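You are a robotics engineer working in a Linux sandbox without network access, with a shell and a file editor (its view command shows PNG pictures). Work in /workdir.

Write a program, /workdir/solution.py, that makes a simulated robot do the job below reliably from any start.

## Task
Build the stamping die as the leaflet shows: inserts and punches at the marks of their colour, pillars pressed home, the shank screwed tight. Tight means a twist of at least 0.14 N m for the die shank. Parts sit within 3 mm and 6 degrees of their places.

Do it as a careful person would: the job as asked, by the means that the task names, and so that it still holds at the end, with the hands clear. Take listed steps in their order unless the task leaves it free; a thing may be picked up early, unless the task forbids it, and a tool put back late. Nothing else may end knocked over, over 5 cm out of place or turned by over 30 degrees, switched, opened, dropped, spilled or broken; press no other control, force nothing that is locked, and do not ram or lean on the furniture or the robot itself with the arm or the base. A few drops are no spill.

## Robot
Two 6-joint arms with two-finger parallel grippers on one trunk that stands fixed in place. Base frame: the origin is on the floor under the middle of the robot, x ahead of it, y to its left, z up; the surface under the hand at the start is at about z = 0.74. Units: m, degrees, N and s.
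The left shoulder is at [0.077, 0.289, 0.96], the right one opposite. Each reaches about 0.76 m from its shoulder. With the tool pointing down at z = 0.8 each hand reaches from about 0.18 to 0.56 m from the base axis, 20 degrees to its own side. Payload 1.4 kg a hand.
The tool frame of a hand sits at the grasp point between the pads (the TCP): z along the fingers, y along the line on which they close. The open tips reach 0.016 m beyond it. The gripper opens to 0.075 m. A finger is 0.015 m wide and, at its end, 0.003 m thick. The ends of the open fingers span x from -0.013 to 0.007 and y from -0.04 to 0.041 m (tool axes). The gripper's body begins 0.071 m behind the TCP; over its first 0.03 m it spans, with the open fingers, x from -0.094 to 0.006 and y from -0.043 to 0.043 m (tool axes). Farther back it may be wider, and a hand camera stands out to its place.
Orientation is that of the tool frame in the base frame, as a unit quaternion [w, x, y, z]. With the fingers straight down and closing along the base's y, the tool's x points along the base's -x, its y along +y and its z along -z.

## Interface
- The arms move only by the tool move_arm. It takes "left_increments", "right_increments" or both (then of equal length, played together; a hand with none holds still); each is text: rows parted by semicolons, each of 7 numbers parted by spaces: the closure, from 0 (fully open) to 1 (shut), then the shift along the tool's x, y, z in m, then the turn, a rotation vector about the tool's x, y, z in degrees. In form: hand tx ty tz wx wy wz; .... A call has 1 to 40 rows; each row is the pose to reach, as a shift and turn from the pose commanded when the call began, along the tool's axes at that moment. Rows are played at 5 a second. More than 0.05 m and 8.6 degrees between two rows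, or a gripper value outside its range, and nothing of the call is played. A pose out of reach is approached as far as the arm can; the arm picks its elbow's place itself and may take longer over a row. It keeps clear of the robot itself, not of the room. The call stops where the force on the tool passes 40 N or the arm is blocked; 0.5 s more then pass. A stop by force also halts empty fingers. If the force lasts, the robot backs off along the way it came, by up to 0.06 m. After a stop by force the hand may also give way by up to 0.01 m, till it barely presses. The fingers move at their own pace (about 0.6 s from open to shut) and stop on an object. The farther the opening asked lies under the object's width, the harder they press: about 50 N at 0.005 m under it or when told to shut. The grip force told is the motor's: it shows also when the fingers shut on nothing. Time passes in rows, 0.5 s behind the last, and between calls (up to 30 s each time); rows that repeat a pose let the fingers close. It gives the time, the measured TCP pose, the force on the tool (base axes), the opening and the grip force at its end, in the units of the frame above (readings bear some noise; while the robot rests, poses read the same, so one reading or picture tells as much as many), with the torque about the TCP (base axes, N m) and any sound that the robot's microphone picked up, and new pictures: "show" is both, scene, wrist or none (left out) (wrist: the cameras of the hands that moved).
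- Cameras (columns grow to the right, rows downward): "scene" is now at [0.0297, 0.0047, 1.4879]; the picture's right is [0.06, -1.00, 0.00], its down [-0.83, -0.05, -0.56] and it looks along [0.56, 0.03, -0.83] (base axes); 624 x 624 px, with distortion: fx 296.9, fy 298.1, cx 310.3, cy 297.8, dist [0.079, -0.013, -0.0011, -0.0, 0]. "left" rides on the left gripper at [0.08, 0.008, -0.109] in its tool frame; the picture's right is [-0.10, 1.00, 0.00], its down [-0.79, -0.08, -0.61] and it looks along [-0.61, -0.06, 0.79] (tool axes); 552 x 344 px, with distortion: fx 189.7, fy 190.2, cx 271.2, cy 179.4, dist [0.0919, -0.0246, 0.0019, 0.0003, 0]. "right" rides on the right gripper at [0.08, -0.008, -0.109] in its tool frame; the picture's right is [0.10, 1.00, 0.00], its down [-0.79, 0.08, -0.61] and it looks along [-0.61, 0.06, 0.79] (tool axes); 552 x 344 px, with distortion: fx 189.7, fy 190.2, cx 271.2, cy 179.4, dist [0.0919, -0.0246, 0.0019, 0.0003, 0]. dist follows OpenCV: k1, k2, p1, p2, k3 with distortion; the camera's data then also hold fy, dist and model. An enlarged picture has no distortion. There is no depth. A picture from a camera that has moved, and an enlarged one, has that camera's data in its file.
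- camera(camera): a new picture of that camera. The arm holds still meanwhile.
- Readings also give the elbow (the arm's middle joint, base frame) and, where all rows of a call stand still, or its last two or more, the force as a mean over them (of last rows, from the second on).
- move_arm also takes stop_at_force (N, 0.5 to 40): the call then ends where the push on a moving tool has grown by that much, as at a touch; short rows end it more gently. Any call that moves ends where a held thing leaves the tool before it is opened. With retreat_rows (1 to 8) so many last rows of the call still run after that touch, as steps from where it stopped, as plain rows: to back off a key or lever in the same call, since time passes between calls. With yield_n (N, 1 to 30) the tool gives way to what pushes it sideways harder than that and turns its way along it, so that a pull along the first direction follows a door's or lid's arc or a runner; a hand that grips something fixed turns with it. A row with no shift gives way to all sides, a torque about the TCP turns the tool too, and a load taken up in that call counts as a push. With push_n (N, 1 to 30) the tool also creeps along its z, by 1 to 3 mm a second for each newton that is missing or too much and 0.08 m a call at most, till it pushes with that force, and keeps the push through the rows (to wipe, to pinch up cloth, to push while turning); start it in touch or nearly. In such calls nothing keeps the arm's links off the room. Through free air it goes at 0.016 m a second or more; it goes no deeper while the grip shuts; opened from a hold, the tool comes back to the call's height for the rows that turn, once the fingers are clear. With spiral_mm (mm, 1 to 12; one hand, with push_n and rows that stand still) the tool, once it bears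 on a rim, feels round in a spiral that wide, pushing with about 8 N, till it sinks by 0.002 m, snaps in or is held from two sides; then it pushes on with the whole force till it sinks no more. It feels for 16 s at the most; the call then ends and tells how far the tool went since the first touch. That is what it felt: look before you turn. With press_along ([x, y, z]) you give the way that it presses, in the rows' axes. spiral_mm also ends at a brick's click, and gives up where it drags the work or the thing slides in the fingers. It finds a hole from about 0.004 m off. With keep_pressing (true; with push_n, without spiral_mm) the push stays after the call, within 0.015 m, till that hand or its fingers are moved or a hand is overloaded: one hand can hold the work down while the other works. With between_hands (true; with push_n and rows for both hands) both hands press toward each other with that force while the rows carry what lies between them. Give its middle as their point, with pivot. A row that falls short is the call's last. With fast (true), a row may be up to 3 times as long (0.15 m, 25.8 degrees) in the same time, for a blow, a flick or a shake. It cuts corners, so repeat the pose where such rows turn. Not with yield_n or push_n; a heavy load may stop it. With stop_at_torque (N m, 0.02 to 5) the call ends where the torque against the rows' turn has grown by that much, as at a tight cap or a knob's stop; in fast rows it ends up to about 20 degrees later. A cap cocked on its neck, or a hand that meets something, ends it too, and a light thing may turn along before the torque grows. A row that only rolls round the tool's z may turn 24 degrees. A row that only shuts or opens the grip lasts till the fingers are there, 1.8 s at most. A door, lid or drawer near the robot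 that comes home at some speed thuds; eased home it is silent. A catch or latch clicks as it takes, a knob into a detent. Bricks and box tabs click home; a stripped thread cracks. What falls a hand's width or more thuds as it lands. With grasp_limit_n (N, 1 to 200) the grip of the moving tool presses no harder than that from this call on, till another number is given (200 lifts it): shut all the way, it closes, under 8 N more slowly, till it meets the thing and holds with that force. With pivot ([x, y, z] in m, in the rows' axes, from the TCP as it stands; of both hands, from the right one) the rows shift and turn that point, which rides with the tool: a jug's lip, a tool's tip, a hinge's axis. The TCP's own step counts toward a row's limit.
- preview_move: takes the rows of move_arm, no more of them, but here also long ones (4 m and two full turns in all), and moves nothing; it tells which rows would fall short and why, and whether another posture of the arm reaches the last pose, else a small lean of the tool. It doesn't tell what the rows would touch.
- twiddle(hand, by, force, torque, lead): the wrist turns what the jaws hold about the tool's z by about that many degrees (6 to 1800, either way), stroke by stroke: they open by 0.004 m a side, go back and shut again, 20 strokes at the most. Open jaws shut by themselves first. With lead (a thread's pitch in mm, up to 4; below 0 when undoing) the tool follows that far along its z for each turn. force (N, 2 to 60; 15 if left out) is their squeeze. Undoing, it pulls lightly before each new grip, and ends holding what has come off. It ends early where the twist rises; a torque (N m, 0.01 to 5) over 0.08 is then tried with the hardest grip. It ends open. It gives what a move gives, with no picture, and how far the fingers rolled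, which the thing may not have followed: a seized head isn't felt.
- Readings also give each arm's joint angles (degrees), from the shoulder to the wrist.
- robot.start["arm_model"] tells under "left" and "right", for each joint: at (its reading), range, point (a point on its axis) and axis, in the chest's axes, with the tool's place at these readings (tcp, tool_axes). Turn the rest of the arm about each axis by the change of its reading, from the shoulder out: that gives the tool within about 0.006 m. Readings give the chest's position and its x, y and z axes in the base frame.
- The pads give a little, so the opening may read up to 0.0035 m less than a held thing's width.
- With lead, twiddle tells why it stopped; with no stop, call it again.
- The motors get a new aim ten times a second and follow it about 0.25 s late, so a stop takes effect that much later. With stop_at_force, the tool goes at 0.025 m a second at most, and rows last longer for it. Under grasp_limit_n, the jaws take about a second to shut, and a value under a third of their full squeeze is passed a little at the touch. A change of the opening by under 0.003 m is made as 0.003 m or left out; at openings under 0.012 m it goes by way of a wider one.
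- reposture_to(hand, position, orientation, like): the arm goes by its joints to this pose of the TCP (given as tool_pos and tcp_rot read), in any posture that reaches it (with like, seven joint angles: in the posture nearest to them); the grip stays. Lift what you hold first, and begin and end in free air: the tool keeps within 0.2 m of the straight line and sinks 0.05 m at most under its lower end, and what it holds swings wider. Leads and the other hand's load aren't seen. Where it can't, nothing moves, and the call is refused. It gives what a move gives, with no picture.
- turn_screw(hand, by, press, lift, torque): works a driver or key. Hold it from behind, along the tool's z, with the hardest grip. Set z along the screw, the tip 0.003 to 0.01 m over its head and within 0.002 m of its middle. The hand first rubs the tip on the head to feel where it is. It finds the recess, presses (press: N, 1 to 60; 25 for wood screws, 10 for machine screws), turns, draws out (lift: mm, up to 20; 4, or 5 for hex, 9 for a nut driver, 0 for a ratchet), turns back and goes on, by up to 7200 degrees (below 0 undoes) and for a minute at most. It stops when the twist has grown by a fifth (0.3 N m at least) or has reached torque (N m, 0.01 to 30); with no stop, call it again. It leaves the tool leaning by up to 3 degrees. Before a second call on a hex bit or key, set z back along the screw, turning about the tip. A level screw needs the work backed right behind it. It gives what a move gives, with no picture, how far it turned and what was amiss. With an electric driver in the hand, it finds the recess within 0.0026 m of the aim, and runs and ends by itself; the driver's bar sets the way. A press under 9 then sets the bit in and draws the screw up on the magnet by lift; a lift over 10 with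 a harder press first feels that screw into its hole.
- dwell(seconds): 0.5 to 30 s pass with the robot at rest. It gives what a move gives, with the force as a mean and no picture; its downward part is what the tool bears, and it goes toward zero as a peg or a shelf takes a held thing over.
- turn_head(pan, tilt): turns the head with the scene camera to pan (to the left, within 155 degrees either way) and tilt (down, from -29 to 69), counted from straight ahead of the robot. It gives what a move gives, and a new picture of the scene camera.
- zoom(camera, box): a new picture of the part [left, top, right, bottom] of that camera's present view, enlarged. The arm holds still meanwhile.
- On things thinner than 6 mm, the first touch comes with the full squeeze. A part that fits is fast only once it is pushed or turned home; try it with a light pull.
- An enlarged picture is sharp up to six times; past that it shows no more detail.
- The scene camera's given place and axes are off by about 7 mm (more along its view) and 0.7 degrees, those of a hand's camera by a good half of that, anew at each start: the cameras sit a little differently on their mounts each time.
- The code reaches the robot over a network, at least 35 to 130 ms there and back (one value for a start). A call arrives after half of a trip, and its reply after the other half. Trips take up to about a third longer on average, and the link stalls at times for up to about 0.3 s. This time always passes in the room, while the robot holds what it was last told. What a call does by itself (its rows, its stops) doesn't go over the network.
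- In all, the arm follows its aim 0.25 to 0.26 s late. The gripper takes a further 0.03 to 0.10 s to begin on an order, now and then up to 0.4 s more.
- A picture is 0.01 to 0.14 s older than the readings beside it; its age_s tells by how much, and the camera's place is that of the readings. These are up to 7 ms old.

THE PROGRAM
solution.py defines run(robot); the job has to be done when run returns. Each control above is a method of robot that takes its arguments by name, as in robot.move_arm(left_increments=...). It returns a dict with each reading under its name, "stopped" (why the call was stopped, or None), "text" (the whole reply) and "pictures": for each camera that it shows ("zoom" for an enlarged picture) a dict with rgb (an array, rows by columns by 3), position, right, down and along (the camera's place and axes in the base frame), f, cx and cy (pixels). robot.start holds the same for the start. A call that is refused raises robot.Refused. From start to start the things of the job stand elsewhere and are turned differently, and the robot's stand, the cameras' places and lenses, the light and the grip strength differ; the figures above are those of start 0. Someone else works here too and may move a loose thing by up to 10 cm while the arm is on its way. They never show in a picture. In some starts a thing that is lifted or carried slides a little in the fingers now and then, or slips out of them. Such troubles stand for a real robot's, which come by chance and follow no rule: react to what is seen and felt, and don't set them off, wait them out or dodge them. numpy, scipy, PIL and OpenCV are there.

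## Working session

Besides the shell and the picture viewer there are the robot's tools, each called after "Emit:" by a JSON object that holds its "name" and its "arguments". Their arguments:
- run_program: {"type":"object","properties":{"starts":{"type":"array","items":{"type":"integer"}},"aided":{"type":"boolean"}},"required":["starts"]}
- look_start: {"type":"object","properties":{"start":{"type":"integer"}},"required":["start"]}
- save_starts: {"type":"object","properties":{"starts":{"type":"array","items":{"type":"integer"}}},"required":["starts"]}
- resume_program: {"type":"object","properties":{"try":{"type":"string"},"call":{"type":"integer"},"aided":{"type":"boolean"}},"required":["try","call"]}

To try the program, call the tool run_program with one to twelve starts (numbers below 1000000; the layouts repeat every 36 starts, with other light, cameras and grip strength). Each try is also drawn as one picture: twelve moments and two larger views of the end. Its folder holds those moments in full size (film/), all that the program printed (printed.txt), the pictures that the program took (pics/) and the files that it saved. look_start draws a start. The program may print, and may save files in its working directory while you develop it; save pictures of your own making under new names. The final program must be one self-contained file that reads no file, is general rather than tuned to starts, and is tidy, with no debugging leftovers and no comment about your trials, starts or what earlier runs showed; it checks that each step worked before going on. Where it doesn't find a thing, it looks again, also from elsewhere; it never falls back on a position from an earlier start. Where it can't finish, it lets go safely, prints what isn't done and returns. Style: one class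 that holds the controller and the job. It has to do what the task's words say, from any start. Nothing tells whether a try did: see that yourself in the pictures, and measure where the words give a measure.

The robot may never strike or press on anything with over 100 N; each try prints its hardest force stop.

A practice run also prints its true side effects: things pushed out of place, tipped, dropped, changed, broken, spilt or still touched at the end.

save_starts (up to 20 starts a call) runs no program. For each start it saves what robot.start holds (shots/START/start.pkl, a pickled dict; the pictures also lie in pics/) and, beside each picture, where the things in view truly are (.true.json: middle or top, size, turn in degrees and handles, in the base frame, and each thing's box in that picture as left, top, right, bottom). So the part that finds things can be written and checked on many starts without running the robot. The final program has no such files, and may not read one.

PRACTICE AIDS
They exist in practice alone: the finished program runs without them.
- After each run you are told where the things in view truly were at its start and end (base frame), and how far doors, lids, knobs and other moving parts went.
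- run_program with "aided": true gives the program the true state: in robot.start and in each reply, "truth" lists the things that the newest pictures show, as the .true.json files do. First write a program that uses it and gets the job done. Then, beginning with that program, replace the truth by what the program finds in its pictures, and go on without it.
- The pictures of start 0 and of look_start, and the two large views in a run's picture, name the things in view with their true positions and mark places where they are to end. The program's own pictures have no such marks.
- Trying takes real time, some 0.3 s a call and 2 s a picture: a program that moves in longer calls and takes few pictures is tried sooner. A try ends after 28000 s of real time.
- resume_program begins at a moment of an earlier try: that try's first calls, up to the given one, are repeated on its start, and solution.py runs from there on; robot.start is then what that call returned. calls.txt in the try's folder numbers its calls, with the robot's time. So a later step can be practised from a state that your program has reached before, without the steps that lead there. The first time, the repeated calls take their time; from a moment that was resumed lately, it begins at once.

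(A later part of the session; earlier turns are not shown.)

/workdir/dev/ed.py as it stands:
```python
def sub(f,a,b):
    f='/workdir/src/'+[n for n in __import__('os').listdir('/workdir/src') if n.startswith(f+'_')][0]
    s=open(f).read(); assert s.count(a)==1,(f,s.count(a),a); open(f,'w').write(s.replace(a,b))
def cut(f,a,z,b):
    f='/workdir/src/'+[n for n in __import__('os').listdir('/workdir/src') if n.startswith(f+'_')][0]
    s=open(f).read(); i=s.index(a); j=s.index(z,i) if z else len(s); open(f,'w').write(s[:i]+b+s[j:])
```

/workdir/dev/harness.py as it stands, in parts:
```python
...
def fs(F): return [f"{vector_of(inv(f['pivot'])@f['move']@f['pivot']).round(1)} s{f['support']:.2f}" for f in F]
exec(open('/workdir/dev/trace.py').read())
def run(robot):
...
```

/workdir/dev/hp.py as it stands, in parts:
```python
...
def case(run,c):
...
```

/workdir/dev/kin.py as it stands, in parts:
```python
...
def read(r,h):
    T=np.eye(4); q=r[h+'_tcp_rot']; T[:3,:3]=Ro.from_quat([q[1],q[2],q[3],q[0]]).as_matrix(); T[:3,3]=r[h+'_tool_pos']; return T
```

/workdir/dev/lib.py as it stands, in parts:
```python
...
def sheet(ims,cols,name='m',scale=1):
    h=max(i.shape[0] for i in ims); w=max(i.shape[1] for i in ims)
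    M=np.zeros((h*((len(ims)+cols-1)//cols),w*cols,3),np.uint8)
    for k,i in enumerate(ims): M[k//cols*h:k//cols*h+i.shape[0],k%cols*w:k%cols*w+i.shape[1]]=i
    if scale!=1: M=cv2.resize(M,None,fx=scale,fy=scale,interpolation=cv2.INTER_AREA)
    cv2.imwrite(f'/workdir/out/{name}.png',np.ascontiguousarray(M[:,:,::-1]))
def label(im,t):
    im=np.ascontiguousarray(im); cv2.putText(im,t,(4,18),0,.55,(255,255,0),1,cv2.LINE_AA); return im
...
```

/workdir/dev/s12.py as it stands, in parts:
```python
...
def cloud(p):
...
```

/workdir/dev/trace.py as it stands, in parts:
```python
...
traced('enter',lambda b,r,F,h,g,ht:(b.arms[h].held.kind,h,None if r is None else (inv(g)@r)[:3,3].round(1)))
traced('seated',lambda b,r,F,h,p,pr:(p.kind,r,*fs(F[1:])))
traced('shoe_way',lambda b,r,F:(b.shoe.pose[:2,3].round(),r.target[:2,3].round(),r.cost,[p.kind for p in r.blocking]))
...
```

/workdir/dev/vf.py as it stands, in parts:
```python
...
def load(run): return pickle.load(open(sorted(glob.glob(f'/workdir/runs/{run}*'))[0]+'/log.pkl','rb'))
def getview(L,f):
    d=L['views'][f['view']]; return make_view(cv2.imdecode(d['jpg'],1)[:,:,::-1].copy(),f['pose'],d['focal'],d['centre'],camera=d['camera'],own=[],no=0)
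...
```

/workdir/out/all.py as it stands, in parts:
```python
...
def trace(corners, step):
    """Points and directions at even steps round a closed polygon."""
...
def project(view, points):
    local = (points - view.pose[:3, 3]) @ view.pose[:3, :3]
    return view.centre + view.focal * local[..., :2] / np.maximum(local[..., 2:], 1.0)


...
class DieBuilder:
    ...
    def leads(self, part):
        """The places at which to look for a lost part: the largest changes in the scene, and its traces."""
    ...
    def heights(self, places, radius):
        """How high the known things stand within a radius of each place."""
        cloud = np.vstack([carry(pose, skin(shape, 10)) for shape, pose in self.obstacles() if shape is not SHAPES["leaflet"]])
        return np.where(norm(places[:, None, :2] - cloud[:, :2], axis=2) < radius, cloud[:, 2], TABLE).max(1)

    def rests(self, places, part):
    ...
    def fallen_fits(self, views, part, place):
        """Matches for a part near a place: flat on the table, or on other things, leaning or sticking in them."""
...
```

```bash
cd /workdir; dev/sm 055 190 40 | grep -v "not where it was" | cut -c1-190; tail -3 runs/055_start147/trace.txt | cut -c1-200; tail -2 runs/055_start147/calls.txt
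```

```text
== 055_start110 The die is built. [1061 t2049 f1095] real 1544 cpu 285 
[7] overlook ['yellow insert'] ['pillar', 'pillar', 'red punch', 'yellow punch', 'blue punch', 'grey punch', 'shank']
[43] overlook ['spring', 'yellow insert'] ['pillar', 'pillar', 'red punch', 'yellow punch', 'blue punch', 'grey punch', 'shank']
[74] TEXT move_arm stopped in row 8 (right hand): the held thing left the tool; the commanded pose is now the measured one
[101] plan_pickup yellow insert twist_for [ 0. 0. -15.]
[112] DROP yellow insert edge [290. 6. 834.] die [ 25. -65. 94.]
[112] !! travel injected drop
[120] plan_pickup yellow insert twist_for None
[136] shove yellow insert [328. 18.]
[179] DROP blue insert on [331. -48. 780.] die [13. -0. 40.]
[179] !! travel injected drop
[189] review ['blue insert'] [] [-0.4 -0.8 -0.2 -0.1 0.1 0.2] s0.77 17
[194] seated fmt TypeError('<lambda>() takes 6 positional arguments but 7 were given')
[194] leads blue insert [[321.0, -53.0]]
[202] PROP propped blue insert [327. -48. 772.] tilt 44 1.66 [0.77, 0.79, 0.77] [0.8 0.8 0.8]
[202] PROP propped blue insert [326. -49. 771.] tilt 20 1.59 [0.66, 0.71, 0.63] [0.7 0.7 0.7]
[205] seated fmt TypeError('<lambda>() takes 6 positional arguments but 7 were given')
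[205] hunt blue insert propped [338. -43. 760.] 107 true [(([339., -45., 769.]), 43, 205)]
[218] put_away right
[248] DROP grey insert any [ 272. -291. 802.] die [177. 188. 62.]
[248] !! travel injected drop
[294] DROP guide edge [370. 56. 790.] die [-69. -73. 50.]
[294] !! travel injected drop
[302] plan_pickup guide on its side twist_for None
[317] shove guide on its side [311. 41.]
[368] TEXT move_arm stopped in row 6 (left hand): the held thing left the tool; the commanded pose is now the measured one
[472] plan_pickup stripper twist_for None
[487] shove stripper [216. 159.]
[498] TEXT move_arm heard: thud
[499] DROP stripper on [391. 214. 895.] die [-161. -204. 155.]
[499] !! travel injected drop
[506] review ['stripper'] [] [-0.1 0.1 -0.7 -0.1 -0.1 0. ] s0.74 14
[506] leads stripper [[387.0, 205.0], [173.0, 811.0]]
[514] PROP propped stripper [398. 212. 748.] tilt 10 1.87 [0.81, 0.69, 0.72] [1. 1. 1.]
[514] PROP propped stripper [402. 185. 747.] tilt 9 1.5 [0.57, 0.53, 0.58] [1. 1. 1.]
[514] hunt stripper propped [397. 211. 742.] 34 true [(([406., 212., 751.]), 12, 514)]
[514] plan_pickup stripper twist_for None
[539] shove stripper [404. 211.]
[539] plan_pickup stripper twist_for None
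[539] !! pick_up the stripper cannot be reached
[544] plan_pickup stripper twist_for None
== 055_start118 Not done: top plate, shank, tightening the shank [1500 t3473 f1658] real 2173 cpu 317 
[166] DROP blue insert any [323. 28. 789.] die [ -8. -14. 49.]
[166] !! travel injected drop
[175] review ['blue insert'] [] [-2.2 0.3 0.7 -0. 0.1 0.2] s0.76 43
[175] leads blue insert [[321.0, 29.0]]
[184] PROP propped blue insert on its side [346. 34. 779.] tilt 4 1.51 [0.67, 0.72, 0.77] [1. 1. 1.]
[184] PROP propped blue insert on its side [346. 33. 778.] tilt 3 1.46 [0.67, 0.69, 0.63] [1. 1. 1.]
[184] hunt blue insert on its side propped [344. 35. 766.] 131 true [(([349., 40., 776.]), 90, 184)]
[200] put_away right
[216] !! take there is no way to take the blue insert
[553] TEXT move_arm heard: thud
[554] DROP holder any [457. 263. 904.] die [ 230. -146. 164.]
[554] !! travel injected drop
[604] TEXT move_arm heard: thud
[605] DROP red punch edge [365. -35. 844.] die [-69. -57. 104.]
[605] !! travel injected drop
[613] review ['red punch'] [] [-0.1 0.7 1.8 0. 0.1 0. ] s0.76 2
[613] leads red punch [[377.0, -33.0], [487.0, -117.0]]
[621] PROP propped red punch on its side [359. -33. 772.] tilt 40 1.55 [0.77, 0.57, 0.59] [0.9 1. 1. ]
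[621] PROP propped red punch on its side [360. -32. 765.] tilt 17 1.36 [0.56, 0.45, 0.51] [0.8 0.9 0.9]
[621] hunt red punch on its side propped [343. -32. 773.] 95 true [(([381., -27., 760.]), 57, 621)]
[637] put_away right
[730] enter yellow punch right None
[755] TEXT move_arm heard: thud
[756] DROP blue punch edge [ 461. -145. 873.] die [-177. -156. 133.]
[756] !! travel injected drop
[843] DROP top plate any [243. 36. 880.] die [ 1. 66. 140.]
[843] !! travel injected drop
[852] plan_pickup top plate twist_for None
[864] TEXT move_arm left hand out of reach, approached as far as the arm can: row 1 (row 1: the arm would meet the robot's body; short by 0.004 m and 1.0 degrees)
[864] !! play a move fell short
[873] review ['top plate'] [] [-0. 0.6 1.2 0.2 -0.1 -0.5] s0.74 2
[873] leads top plate [[268.0, 72.0], [162.0, 727.0], [225.0, 22.0]]
[882] PROP propped top plate [282. 42. 805.] tilt 11 0.29 [0.21, 0.23, 0.33] [0.5 0.6 0.6]
[882] PROP propped top plate [235. -7. 843.] tilt 59 0.07 [0.18, 0.11, 0.29] [0.8 1. 1. ]
[890] PROP propped top plate [271. 799. 764.] tilt 69 0.6 [0.84, 0.6, 0.51] [0.8 1. 0.9]
[890] PROP loose top plate [220. 749. 749.] tilt 0 0.25 [0.28, 0.17, 0.18] [1. 1. 1.]
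[899] PROP loose top plate [ 180. -100. 749.] tilt 0 0.26 [0.23, 0.11, 0.18] [1. 0.8 0.5]
[899] PROP propped top plate [197. 27. 737.] tilt 14 0.23 [0.29, 0.1, 0.19] [1. 1. 0.8]
== 055_start119 The die is built. [1104 t2199 f1037] real 1675 cpu 396 
[72] DROP bush any [239. 39. 762.] die [ 85. -296. 22.]
[72] !! travel injected drop
[166] DROP blue insert on [362. -41. 791.] die [56. 15. 51.]
[166] !! travel injected drop
[174] review ['blue insert'] [('upturned bush', ([234., 39.]))] [-0.3 -1.3 3.6 0.1 -0.3 0.2] s0.76 18
[174] leads blue insert [[282.0, -48.0], [360.0, -39.0], [284.0, 106.0]]
[182] PROP propped blue insert [361. -39. 781.] tilt 6 1.46 [0.71, 0.68, 0.67] [1. 1. 1.]
[182] PROP propped blue insert on its face [361. -39. 781.] tilt 87 1.34 [0.73, 0.69, 0.67] [1. 1. 1.]
[182] hunt blue insert propped [363. -39. 764.] 111 true [(([367., -40., 776.]), 0, 182)]
[199] put_away left
[238] DROP grey insert any [353. -96. 793.] die [108. -7. 53.]
[238] !! travel injected drop
[404] plan_pickup stripper twist_for None
[426] shove stripper [208. 432.]
[618] DROP red punch any [326. 48. 848.] die [-39. 0. 108.]
[618] !! travel injected drop
[627] plan_pickup red punch on its side twist_for None
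[627] !! shove the red punch cannot be reached
[630] review ['red punch on its side'] [] [-0.3 -1.4 3.5 1.1 -0.3 -0. ] s0.71 14
[634] seated fmt TypeError('<lambda>() takes 6 positional arguments but 7 were given')
[634] leads red punch [[241.0, 32.0], [328.0, 50.0]]
[642] PROP loose red punch on its side [241. 24. 749.] tilt 0 1.8 [0.78, 0.58, 0.65] [1. 1. 1.]
[642] PROP loose red punch on its side [241. 24. 749.] tilt 0 1.8 [0.78, 0.58, 0.64] [1. 1. 1.]
[642] hunt red punch on its side loose [231. 15. 740.] 73 true [(([260., 36., 757.]), 105, 642)]
[642] plan_pickup red punch on its side twist_for None
[671] shove red punch on its side [ 281. -147.]
[696] plan_pickup red punch on its side twist_for None
[696] !! shove the red punch cannot be reached
[699] review ['red punch on its side'] [] [-0.3 -1.4 3.4 1.1 -0.3 0. ] s0.72 16
[699] leads red punch [[194.0, 12.0], [244.0, -56.0]]
[708] PROP loose red punch on its side [195. 18. 749.] tilt 0 1.64 [0.73, 0.64, 0.63] [1. 1. 1.]
[708] PROP loose red punch on its side [195. 18. 749.] tilt 0 1.64 [0.73, 0.63, 0.62] [1. 1. 1.]
[708] hunt red punch on its side loose [201. 6. 740.] 72 true [(([194., 34., 748.]), 86, 708)]
[742] TEXT move_arm heard: thud
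[743] DROP yellow punch any [406. -38. 843.] die [ 62. 57. 103.]
[743] !! travel injected drop
[751] plan_pickup yellow punch on its face twist_for None
[767] shove yellow punch on its side [ 425. -136.]
== 055_start121 Not done: red punch, yellow punch, blue punch, grey punch, top plate, shank, tightening the shank [800 t1767 f2017] real 1219 cpu 341 
[91] DROP red insert edge [280. -59. 799.] die [-125. -27. 59.]
[91] !! travel injected drop
[220] DROP grey insert edge [345. 46. 791.] die [ -6. -69. 51.]
[220] !! travel injected drop
[302] press guide False '' 4.0 [ 1.3 -1. 7.2]
[311] press guide False '' 4.0 [-0.3 -1.2 7.9]
[321] press guide False '' 4.0 [1. 0.8 8.4]
[322] !! mount the guide does not go in
[330] put_away left
[342] TEXT move_arm stopped in row 4 (left hand): the held thing left the tool; the commanded pose is now the measured one
[597] DROP red punch on [277. 24. 848.] die [-41. -7. 108.]
[597] !! travel injected drop
[606] plan_pickup red punch on its face twist_for None
[606] !! shove the red punch cannot be reached
[609] review ['red punch on its face'] [] [-0. 0.1 0.2 -0.4 0.3 0. ] s0.71 14
[614] seated fmt TypeError('<lambda>() takes 6 positional arguments but 7 were given')
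[614] leads red punch [[210.0, 48.0], [277.0, 25.0], [494.0, -154.0]]
[621] PROP propped red punch on its side [214. 41. 753.] tilt 11 1.64 [0.6, 0.59, 0.67] [1. 1. 1.]
[621] PROP loose red punch on its side [213. 40. 749.] tilt 0 1.64 [0.61, 0.51, 0.54] [1. 1. 1.]
[621] hunt red punch on its side propped [212. 29. 743.] 112 true [(([220., 56., 748.]), 86, 621)]
[621] plan_pickup red punch on its side twist_for None
[621] !! shove the red punch cannot be reached
[627] review ['red punch on its side'] [] [ 1.8 0.7 0.2 -0.4 0.3 0.1] s0.71 14
[632] seated fmt TypeError('<lambda>() takes 6 positional arguments but 7 were given')
[632] leads red punch [[210.0, 48.0], [277.0, 25.0], [494.0, -154.0]]
[639] PROP loose red punch on its side [212. 42. 749.] tilt 0 1.67 [0.7, 0.53, 0.51] [1. 1. 1.]
[639] PROP loose red punch on its side [212. 42. 749.] tilt 0 1.66 [0.66, 0.51, 0.52] [1. 1. 1.]
[639] hunt red punch on its side loose [209. 29. 740.] 110 true [(([220., 56., 748.]), 86, 639)]
[639] plan_pickup red punch on its side twist_for None
[639] !! shove the red punch cannot be reached
[645] review ['red punch on its side'] [] [ 1. -0.2 0.2 -0.4 0.3 0. ] s0.71 16
[650] seated fmt TypeError('<lambda>() takes 6 positional arguments but 7 were given')
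[650] leads red punch [[210.0, 49.0], [277.0, 25.0]]
[657] PROP propped red punch [211. 43. 762.] tilt 73 1.58 [0.78, 0.83, 0.62] [1. 1. 1.]
[657] PROP loose red punch on its side [212. 41. 749.] tilt 0 1.56 [0.68, 0.44, 0.57] [1. 1. 1.]
[657] hunt red punch propped [227. 89. 748.] 110 true [(([220., 56., 748.]), 86, 657)]
[657] plan_pickup red punch twist_for None
[657] !! shove the red punch cannot be reached
[663] review ['red punch'] [] [ 1.3 0.1 0.2 -0.4 0.2 0.1] s0.71 14
[667] seated fmt TypeError('<lambda>() takes 6 positional arguments but 7 were given')
== 055_start122 The die is built. [1129 t2266 f1065] real 1562 cpu 256 
[126] TEXT move_arm stopped in row 3 (right hand): the held thing left the tool; the commanded pose is now the measured one
[169] DROP blue insert any [345. -19. 780.] die [35. 3. 40.]
[169] !! travel injected drop
[178] review ['blue insert'] [] [-2.3 2.6 2.3 -0.3 -0.2 0.1] s0.75 18
[178] leads blue insert [[347.0, -23.0]]
[186] PROP propped blue insert on its face [345. -26. 773.] tilt 48 1.75 [0.75, 0.77, 0.72] [0.7 0.7 0.7]
[186] PROP propped blue insert on its face [345. -25. 773.] tilt 50 1.74 [0.7, 0.77, 0.71] [0.7 0.7 0.7]
[186] hunt blue insert on its face propped [346. -32. 763.] 103 true [(([352., -19., 769.]), 43, 186)]
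[186] plan_pickup blue insert on its face twist_for None
[201] review ['blue insert on its face'] [] [-3.6 9. 11.4 -0.2 -0. 1.7] s0.39 23
[201] leads blue insert [[441.0, 12.0]]
[209] PROP propped blue insert [376. -17. 772.] tilt 46 1.49 [0.78, 0.82, 0.77] [0.8 0.8 0.8]
[209] PROP propped blue insert on its face [376. -17. 772.] tilt 46 1.42 [0.74, 0.67, 0.69] [0.7 0.7 0.7]
[209] hunt blue insert propped [373. -5. 761.] 99 true [(([382., -11., 769.]), 45, 209)]
[209] shove blue insert [373. -5.]
[225] put_away right
[287] DROP guide any [456. 173. 787.] die [-123. 121. 47.]
[287] !! travel injected drop
[309] !! take there is no way to take the guide
[327] !! take there is no way to take the guide
[345] !! take there is no way to take the guide
[365] !! take there is no way to take the guide
[383] !! take there is no way to take the guide
[662] DROP bush edge [284. 73. 824.] die [-65. -67. 84.]
[662] !! travel injected drop
[739] DROP red punch on [385. 31. 847.] die [ -1. 21. 107.]
[739] !! travel injected drop
[747] review ['red punch'] [] [-0.1 -0.9 1.9 -0.2 -0.2 -0. ] s0.70 2
[747] leads red punch [[391.0, 67.0]]
[755] PROP propped red punch on its face [347. 64. 839.] tilt 2 1.87 [0.8, 0.75, 0.77] [0.9 1. 1. ]
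[755] PROP propped red punch on its face [347. 64. 839.] tilt 1 1.87 [0.76, 0.77, 0.77] [0.9 1. 1. ]
[755] hunt red punch on its face propped [335. 70. 832.] 75 true [(([369., 59., 838.]), 86, 755)]
[755] plan_pickup red punch on its face twist_for None
[770] shove red punch on its face [286. 61.]
[770] plan_pickup red punch on its face twist_for None
[770] !! pick_up the red punch cannot be reached
[775] plan_pickup red punch on its face twist_for None
[794] shove red punch on its side [279. 69.]
== 055_start147 drops {'stripper': 'edge', 'pillar': 'edge', 'blue punch': 'any', 'top plate': 'edge', 'yellow punch': 'any', 'guide': 'any'} 
[56] DROP stripper edge [448. 230. 793.] die [-240. 22. 53.]
[56] !! travel injected drop
[202] DROP guide any [366. 23. 788.] die [-21. 2. 48.]
[202] !! travel injected drop
[210] review ['guide'] [] [ 0.2 -1.1 2.3 -0.1 -0. -0.1] s0.59 17
[210] leads guide [[353.0, 106.0], [364.0, 22.0], [353.0, -107.0]]
== 055_start181 The die is built. [942 t1801 f701] real 1302 cpu 126 
[143] TEXT move_arm heard: thud
[144] DROP blue insert any [ 549. -134. 862.] die [-23. 310. 122.]
[144] !! travel injected drop
[217] DROP guide any [482. 238. 759.] die [-256. 12. 19.]
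[217] !! travel injected drop
[308] DROP pillar edge [461. 49. 805.] die [-101. 122. 65.]
[308] !! travel injected drop
[325] !! travel there is no free way to a pose
[331] put_away left
[434] DROP spring edge [378. 49. 856.] die [-46. 60. 116.]
[434] !! travel injected drop
[534] DROP bush on [346. 104. 880.] die [-66. 0. 140.]
[534] !! travel injected drop
[542] review ['bush'] [] [-0.1 0. -0.2 0.2 0.1 -0. ] s0.82 20
[546] seated fmt TypeError('<lambda>() takes 6 positional arguments but 7 were given')
[546] hunt bush fitted [346. 102. 818.] 2 true [(([ 420., -208., 751.]), 0, 546), (([348., 100., 829.]), 0, 546)]
[614] DROP red punch any [338. 74. 847.] die [-38. 14. 107.]
[614] !! travel injected drop
[623] review ['red punch'] [] [-0.4 0.3 -1.2 0. 0.9 0. ] s0.71 2
[623] leads red punch [[343.0, 109.0]]
[631] PROP propped red punch on its face [313. 112. 837.] tilt 9 1.84 [0.69, 0.72, 0.81] [1. 1. 1.]
[631] PROP propped red punch on its side [315. 112. 835.] tilt 24 1.72 [0.56, 0.64, 0.72] [0.8 0.8 0.8]
[631] hunt red punch on its face propped [314. 125. 829.] 83 true [(([315., 91., 837.]), 90, 631)]
[631] plan_pickup red punch on its face twist_for None
[645] shove red punch on its side [274. 146.]
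== 055_start87 Not done: placing the shoe, red insert, yellow insert, blue insert, grey insert, guide, guide, pillar, pillar, stripper, spring, spring, bush, bush, h
[52] DROP guide on [439. 172. 788.] die [42. 1. 48.]
[52] !! travel injected drop
[70] !! grasp the fingers do not get down to the shoe
[86] !! grasp the fingers do not get down to the shoe
[102] !! grasp the fingers do not get down to the shoe
[118] !! grasp the fingers do not get down to the shoe
[134] !! grasp the fingers do not get down to the shoe
[150] !! grasp the fingers do not get down to the shoe
[166] !! grasp the fingers do not get down to the shoe
[182] !! grasp the fingers do not get down to the shoe
[198] !! grasp the fingers do not get down to the shoe
[214] !! grasp the fingers do not get down to the shoe
[230] !! grasp the fingers do not get down to the shoe
[213 t442 f302] travel   [-0.7 -0.4 -1.4] 
[215 t446 f302] travel   [-0.4  0.5 -0.3] 
[217 t450 f302] travel   [0.1 0.1 0.7] 
217 450.1 s move_arm
218 450.2 s zoom
```

```bash
cd /workdir/dev; cat hp.py; ls ../runs/055_start147 ../runs/055_start147/pics | tr '\n' ' ' | cut -c1-700; echo; ls ../runs/055_start147/pics | tail -8; dev/../dev/tg 2>/dev/null; grep -c . ../runs/055_start147/calls.txt
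```

```text
"""offline hunts: hp.py RUN:statecall ... (state written before a hunt)"""
import sys; sys.path.insert(0,'/workdir/dev')
import vf,off,lib,time,re
from lib import *
import harness; lib.align=harness._align; harness.tr=lambda *a:None
NF=2
def scene(L,c):
    k=max(k for k,v in enumerate(L['views']) if v['camera']=='scene' and v['call']<=c)
    g=[g for g in L['fits'] if g['view']==k and g['by'] in('match','review')][-1]; w=vf.getview(L,g); w.own=g['others'][-3:]; return w
def patch(b):
    for p in b.parts:
        if not hasattr(p,'traces'): p.traces=[] if p.last is None or p.pose is not None else [p.last[:2,3]]
        p.just_seen=False
    if not isinstance(b.clutter,list): b.clutter=[b.clutter*(k in(4,5,7)) for k in range(8)]
def case(run,c):
    b=off.load(run,c); L=vf.load(run); V=[]; T=open(f'/workdir/runs/{run}/trace.txt').readlines()
    line=next(l for l in T if '] hunt' in l and int(l[1:].split()[0])>=c); end=int(line[1:].split()[0])
    for k,v in enumerate(L['views']):
        if c<v['call']<=end and v['camera']!='scene':
            if not any(g['view']==k and g['by']=='match' for g in L['fits']): continue
            g=[g for g in L['fits'] if g['view']==k and g['by']=='match'][-1]; w=vf.getview(L,g); w.own=g['others'][-3:]
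            if len(V)<3: V.append(w)
    patch(b)
    if getattr(b,'before',None) is None:
        c0=int(next(l for l in T if 'STEP bring_shoe' in l)[1:].split()[0]); b0=off.load(run,c0)
        b.before=scene(L,c0); b.before.things=[(p.kind,p.pose) for p in b0.parts if p.pose is not None]
    b.compare(scene(L,c))
    p=next(p for p in b.parts if p.pose is None and p.traces)
    return b,p,V,line
if __name__=='__main__':
  ims=[]
  for a in sys.argv[1:]:
    run,c=a.split(':'); b,p,V,line=case(run,int(c)); t=time.time(); b.failures=1
    f=b.identify(b.scene,p,*BENCH,SCENE_SPREAD); leads=b.leads(p)
    F=sorted(b.fallen_fits(V,p,leads[0]),key=lambda f:-f.merit)
    print(a,len(V),round(time.time()-t),'s',re.sub(r'array| +',' ',line.split('true')[-1])[:90].strip(),'leads',np.round(leads).tolist(),'SCENE',f and (f.kind,grounded(f.pose,b.scene)[:2,3].round(),round(float(f.merit),2)))
    for f in F[:NF]: print('   ',f.state,f.kind,corners_of([(SHAPES[f.kind],f.pose)]).mean(0).round(),'tilt',round(np.degrees(np.arccos(f.pose[2,2]))),round(f.merit,2),[round(float(x.support),2) for x in f.fits],np.round(f.shown,1),'nov',round(b.novelty(f.kind,f.pose),2),flush=True)
    for v in [V[int(np.argmax(F[0].shown))]] if F and max(F[0].shown)>.2 else []:
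        if F: ims.append(label(cv2.resize(crop(draw(v,[(SHAPES[F[0].kind],F[0].pose)],b.obstacles()+v.own),v,[(SHAPES[F[0].kind],F[0].pose)],2,90),(400,330)),a[4:]))
    o=b.scene.rgb//2; o[b.scene.news>0]=(255,0,0); o[b.scene.news==0]+=60; cv2.imwrite(f'/workdir/out/n{sys.argv.index(a)}.png',o[:,:,::-1])
  sheet(ims,5)
../runs/055_start147: calls.txt film film.png pics printed.txt solution.py state_104.pkl state_123.pkl state_145.pkl state_185.pkl state_210.pkl state_43.pkl state_82.pkl trace.txt  ../runs/055_start147/pics: 000_left.json 000_left.png 000_right.json 000_right.png 000_scene.json 000_scene.png 001_scene.json 001_scene.png 007_zoom.json 007_zoom.png 008_zoom.json 008_zoom.png 009_zoom.json 009_zoom.png 013_zoom.json 013_zoom.png 014_zoom.json 014_zoom.png 017_zoom.json 017_zoom.png 021_zoom.json 021_zoom.png 024_zoom.json 024_zoom.png 026_zoom.json 026_zoom.png 032_zoom.json 032_zoom.png 033_zoom.json 033_zoom.png 036_zoom.json 036_zoom.png 040_zoom.json 040_zoom.png 044_zoom.json 044_zoom.png

242_zoom.json
242_zoom.png
246_zoom.json
246_zoom.png
249_zoom.json
249_zoom.png
251_zoom.json
251_zoom.png
218
```

```bash
cd /workdir/dev; cat > mem2.py <<'E'
import resource,tracemalloc
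def rss(t): print(t,resource.getrusage(resource.RUSAGE_SELF).ru_maxrss//1024,'MB',flush=True)
from hp import *
b,p,V,line=case(sys.argv[1],int(sys.argv[2])); b.failures=1; rss('loaded')
def watch(o,n):
    f=getattr(o,n)
    def g(*a,**k):
        tracemalloc.reset_peak(); m=tracemalloc.get_traced_memory()[0]; t=time.time(); r=f(*a,**k); P.setdefault(n,[0,0,0]); q=P[n]; q[0]=max(q[0],(tracemalloc.get_traced_memory()[1]-m)//2**20); q[1]+=round(time.time()-t,1); q[2]+=1; return r
    setattr(o,n,g)
P={}; tracemalloc.start()
for n in('heights','sight','verify'): watch(b,n)
watch(lib,'search')
F=list(b.fallen_fits(V,p,b.leads(p)[0])); rss('hunt'); print(P)
E
ls ../runs/055_start122/state_*  | tr '\n' ' ' | sed 's/..\/runs\/055_start122\/state_//g'; python3 mem2.py 055_start122 747
```

```text
1014.pkl 103.pkl 1126.pkl 1129.pkl 134.pkl 156.pkl 178.pkl 201.pkl 249.pkl 270.pkl 45.pkl 459.pkl 496.pkl 526.pkl 548.pkl 575.pkl 604.pkl 626.pkl 651.pkl 693.pkl 723.pkl 747.pkl 845.pkl 869.pkl 935.pkl 953.pkl 957.pkl 986.pkl loaded 427 MB
hunt 886 MB
{'sight': [162, 0.7000000000000001, 4], 'search': [389, 10.1, 9], 'heights': [389, 4.5, 6], 'verify': [26, 8.8, 12]}
```

```bash
cd /workdir/dev; python3 - <<'E'
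from ed import *
sub('e','''        return np.where(norm(places[:, None, :2] - cloud[:, :2], axis=2) < radius, cloud[:, 2], TABLE).max(1)
''','''        return np.array([cloud[norm(cloud[:, :2] - place[:2], axis=1) < radius, 2].max(initial=TABLE) for place in places])
''')
s=open('/workdir/dev/trace.py').read().replace("lambda b,r,F,h,p,pr:(p.kind","lambda b,r,F,h,p,*a:(p.kind"); open('/workdir/dev/trace.py','w').write(s)
E
python3 mem2.py 055_start122 747; cd ..; dev/tg 055_start87 50 72 200; dev/tg 055_start122 287 400 170 | grep -v -E "TROUBLE|see_|grasp"; dev/tg 055_start118 836 875 200
```

```text
loaded 427 MB
hunt 506 MB
{'sight': [162, 0.6000000000000001, 4], 'search': [82, 8.3, 9], 'heights': [2, 2.9, 6], 'verify': [26, 8.600000000000001, 12]}
[52 t147 f190] DROP guide on [439. 172. 788.] die [42. 1. 48.]
[52 t147 f190] !! travel injected drop
[52 t147 f190] TROUBLE injected drop.
[60 t158 f227] review [] [('guide on its side', ([ 183., -236.]))] [ 1.9 1. 3.4 -0.1 0.2 0. ] s0.85 37
[60 t158 f227] shoe_way [481. 168.] [330. 10.] 1.95 []
[63 t174 f232] find_closely shoe [481. 167.2 739.4] [0.69, 0.69, 0.69, 0.69, 0.69]
[70 t185 f232] !! grasp the fingers do not get down to the shoe
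[70 t185 f232] TROUBLE the fingers do not get down to the shoe.
[287 t657 f556] DROP guide any [456. 173. 787.] die [-123. 121. 47.]
[287 t657 f556] !! travel injected drop
[295 t669 f576] review [] [('guide on its side', ([436., 188.]))] [-0.1 -0.6 1.3 -0.3 -0.1 -0. ] s0.77 20
[298 t680 f587] find_closely guide on its side [437.2 186.6 738.8] [0.84, 0.44, 0.44, 0.38, 0.37, 0.84, 0.83, 0.57, 0.52, 0.5, 0.31]
[304 t689 f587] landing guide on its side [444. 220. 740.] [ -5. 45. 96. 39. 1. -63.]
[309 t697 f587] !! take there is no way to take the guide
[315 t706 f596] review [] [('guide on its side', ([439., 223.]))] [-0.1 -0.5 1.2 -0.3 -0.1 -0. ] s0.77 9
[318 t718 f605] find_closely guide on its side [439.8 224.5 740.5] [0.83, 0.45, 0.44, 0.82, 0.82, 0.35, 0.35, 0.37, 0.17]
[322 t725 f605] landing guide on its side [444. 220. 740.] [-24. 41. 107. 30. -13. 98.]
[327 t732 f605] !! take there is no way to take the guide
[333 t744 f614] review [] [('guide on its side', ([439., 221.]))] [-0.1 -0.6 1.3 -0.3 -0.1 0. ] s0.77 9
[336 t753 f622] find_closely guide on its side [441.1 220. 738.6] [0.91, 0.45, 0.52, 0.52, 0.43, 0.9, 0.9, 0.4]
[340 t759 f622] landing guide on its side [444. 220. 740.] [ -9. 41. 100. 34. -8. -67.]
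[345 t766 f622] !! take there is no way to take the guide
[351 t775 f631] review [] [('guide on its side', ([440., 221.]))] [-0.1 -0.6 1.3 -0.3 -0.1 0. ] s0.77 9
[354 t784 f641] find_closely guide on its side [442. 220.1 738.1] [0.88, 0.46, 0.42, 0.46, 0.88, 0.88, 0.59, 0.59, 0.59, 0.34]
[358 t791 f641] landing guide on its side [444. 220. 740.] [-17. 40. 104. 35. 1. 104.]
[365 t809 f641] !! take there is no way to take the guide
[371 t821 f650] review [] [('guide on its side', ([442., 223.]))] [-0.1 -0.6 1.3 -0.3 -0.1 -0. ] s0.77 9
[374 t830 f660] find_closely guide on its side [443. 221.5 738.4] [0.87, 0.44, 0.45, 0.4, 0.4, 0.87, 0.87, 0.58, 0.59, 0.58]
[378 t837 f660] landing guide on its side [444. 220. 740.] [ -5. 45. 96. 39. 1. -64.]
[383 t843 f660] !! take there is no way to take the guide
[389 t852 f669] review [] [('guide on its side', ([439., 222.]))] [-0.1 -0.6 1.3 -0.3 -0.1 -0. ] s0.77 9
[392 t861 f679] find_closely guide on its side [438.9 219.8 738.8] [0.83, 0.46, 0.47, 0.1, 0.17, 0.83, 0.49, 0.5, 0.33, 0.46]
[396 t867 f679] landing guide on its side [444. 220. 740.] [-26. 42. 107. 29. -18. 96.]
[838 t1549 f856] grasp top plate w 55.9
[843 t1560 f856] DROP top plate any [243. 36. 880.] die [ 1. 66. 140.]
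[843 t1560 f856] !! travel injected drop
[843 t1560 f856] TROUBLE injected drop.
[852 t1575 f861] review [] [] [-0. 0.2 0.5 -0.1 -0.1 -0. ] s0.75 5
[852 t1575 f861] plan_pickup top plate twist_for None
[856 t1611 f865] find_closely top plate [220.9 22.8 740.8] [0.8, 0.8, 0.8, 0.8]
[864 t1625 f865] !! play a move fell short
[864 t1625 f865] TROUBLE a move fell short.
[865 t1626 f865] regain left False
[873 t1645 f867] review ['top plate'] [] [-0. 0.6 1.2 0.2 -0.1 -0.5] s0.74 2
[873 t1645 f867] leads top plate [[268.0, 72.0], [162.0, 727.0], [225.0, 22.0]]
```

```bash
cd /workdir/dev; python3 - <<'E'
from vf import *
def pan(run,call,c,w=230,h=170):
    L=load(run); k=max(k for k,v in enumerate(L['views']) if v['camera']=='scene' and v['call']<=call)
    f=[g for g in L['fits'] if g['view']==k][0]; v=getview(L,f); u=project(v,np.array([*c,760.])).astype(int)
    return label(cv2.resize(v.rgb[max(u[1]-h,0):u[1]+h,u[0]-w:u[0]+w],(690,510)),f'{run} {call}')
sheet([pan('055_start87',62,(460,160)),pan('055_start121',609,(300,50)),pan('055_start118',853,(300,40)),pan('055_start122',297,(420,150))],2)
E
```

```text
(no output)
```

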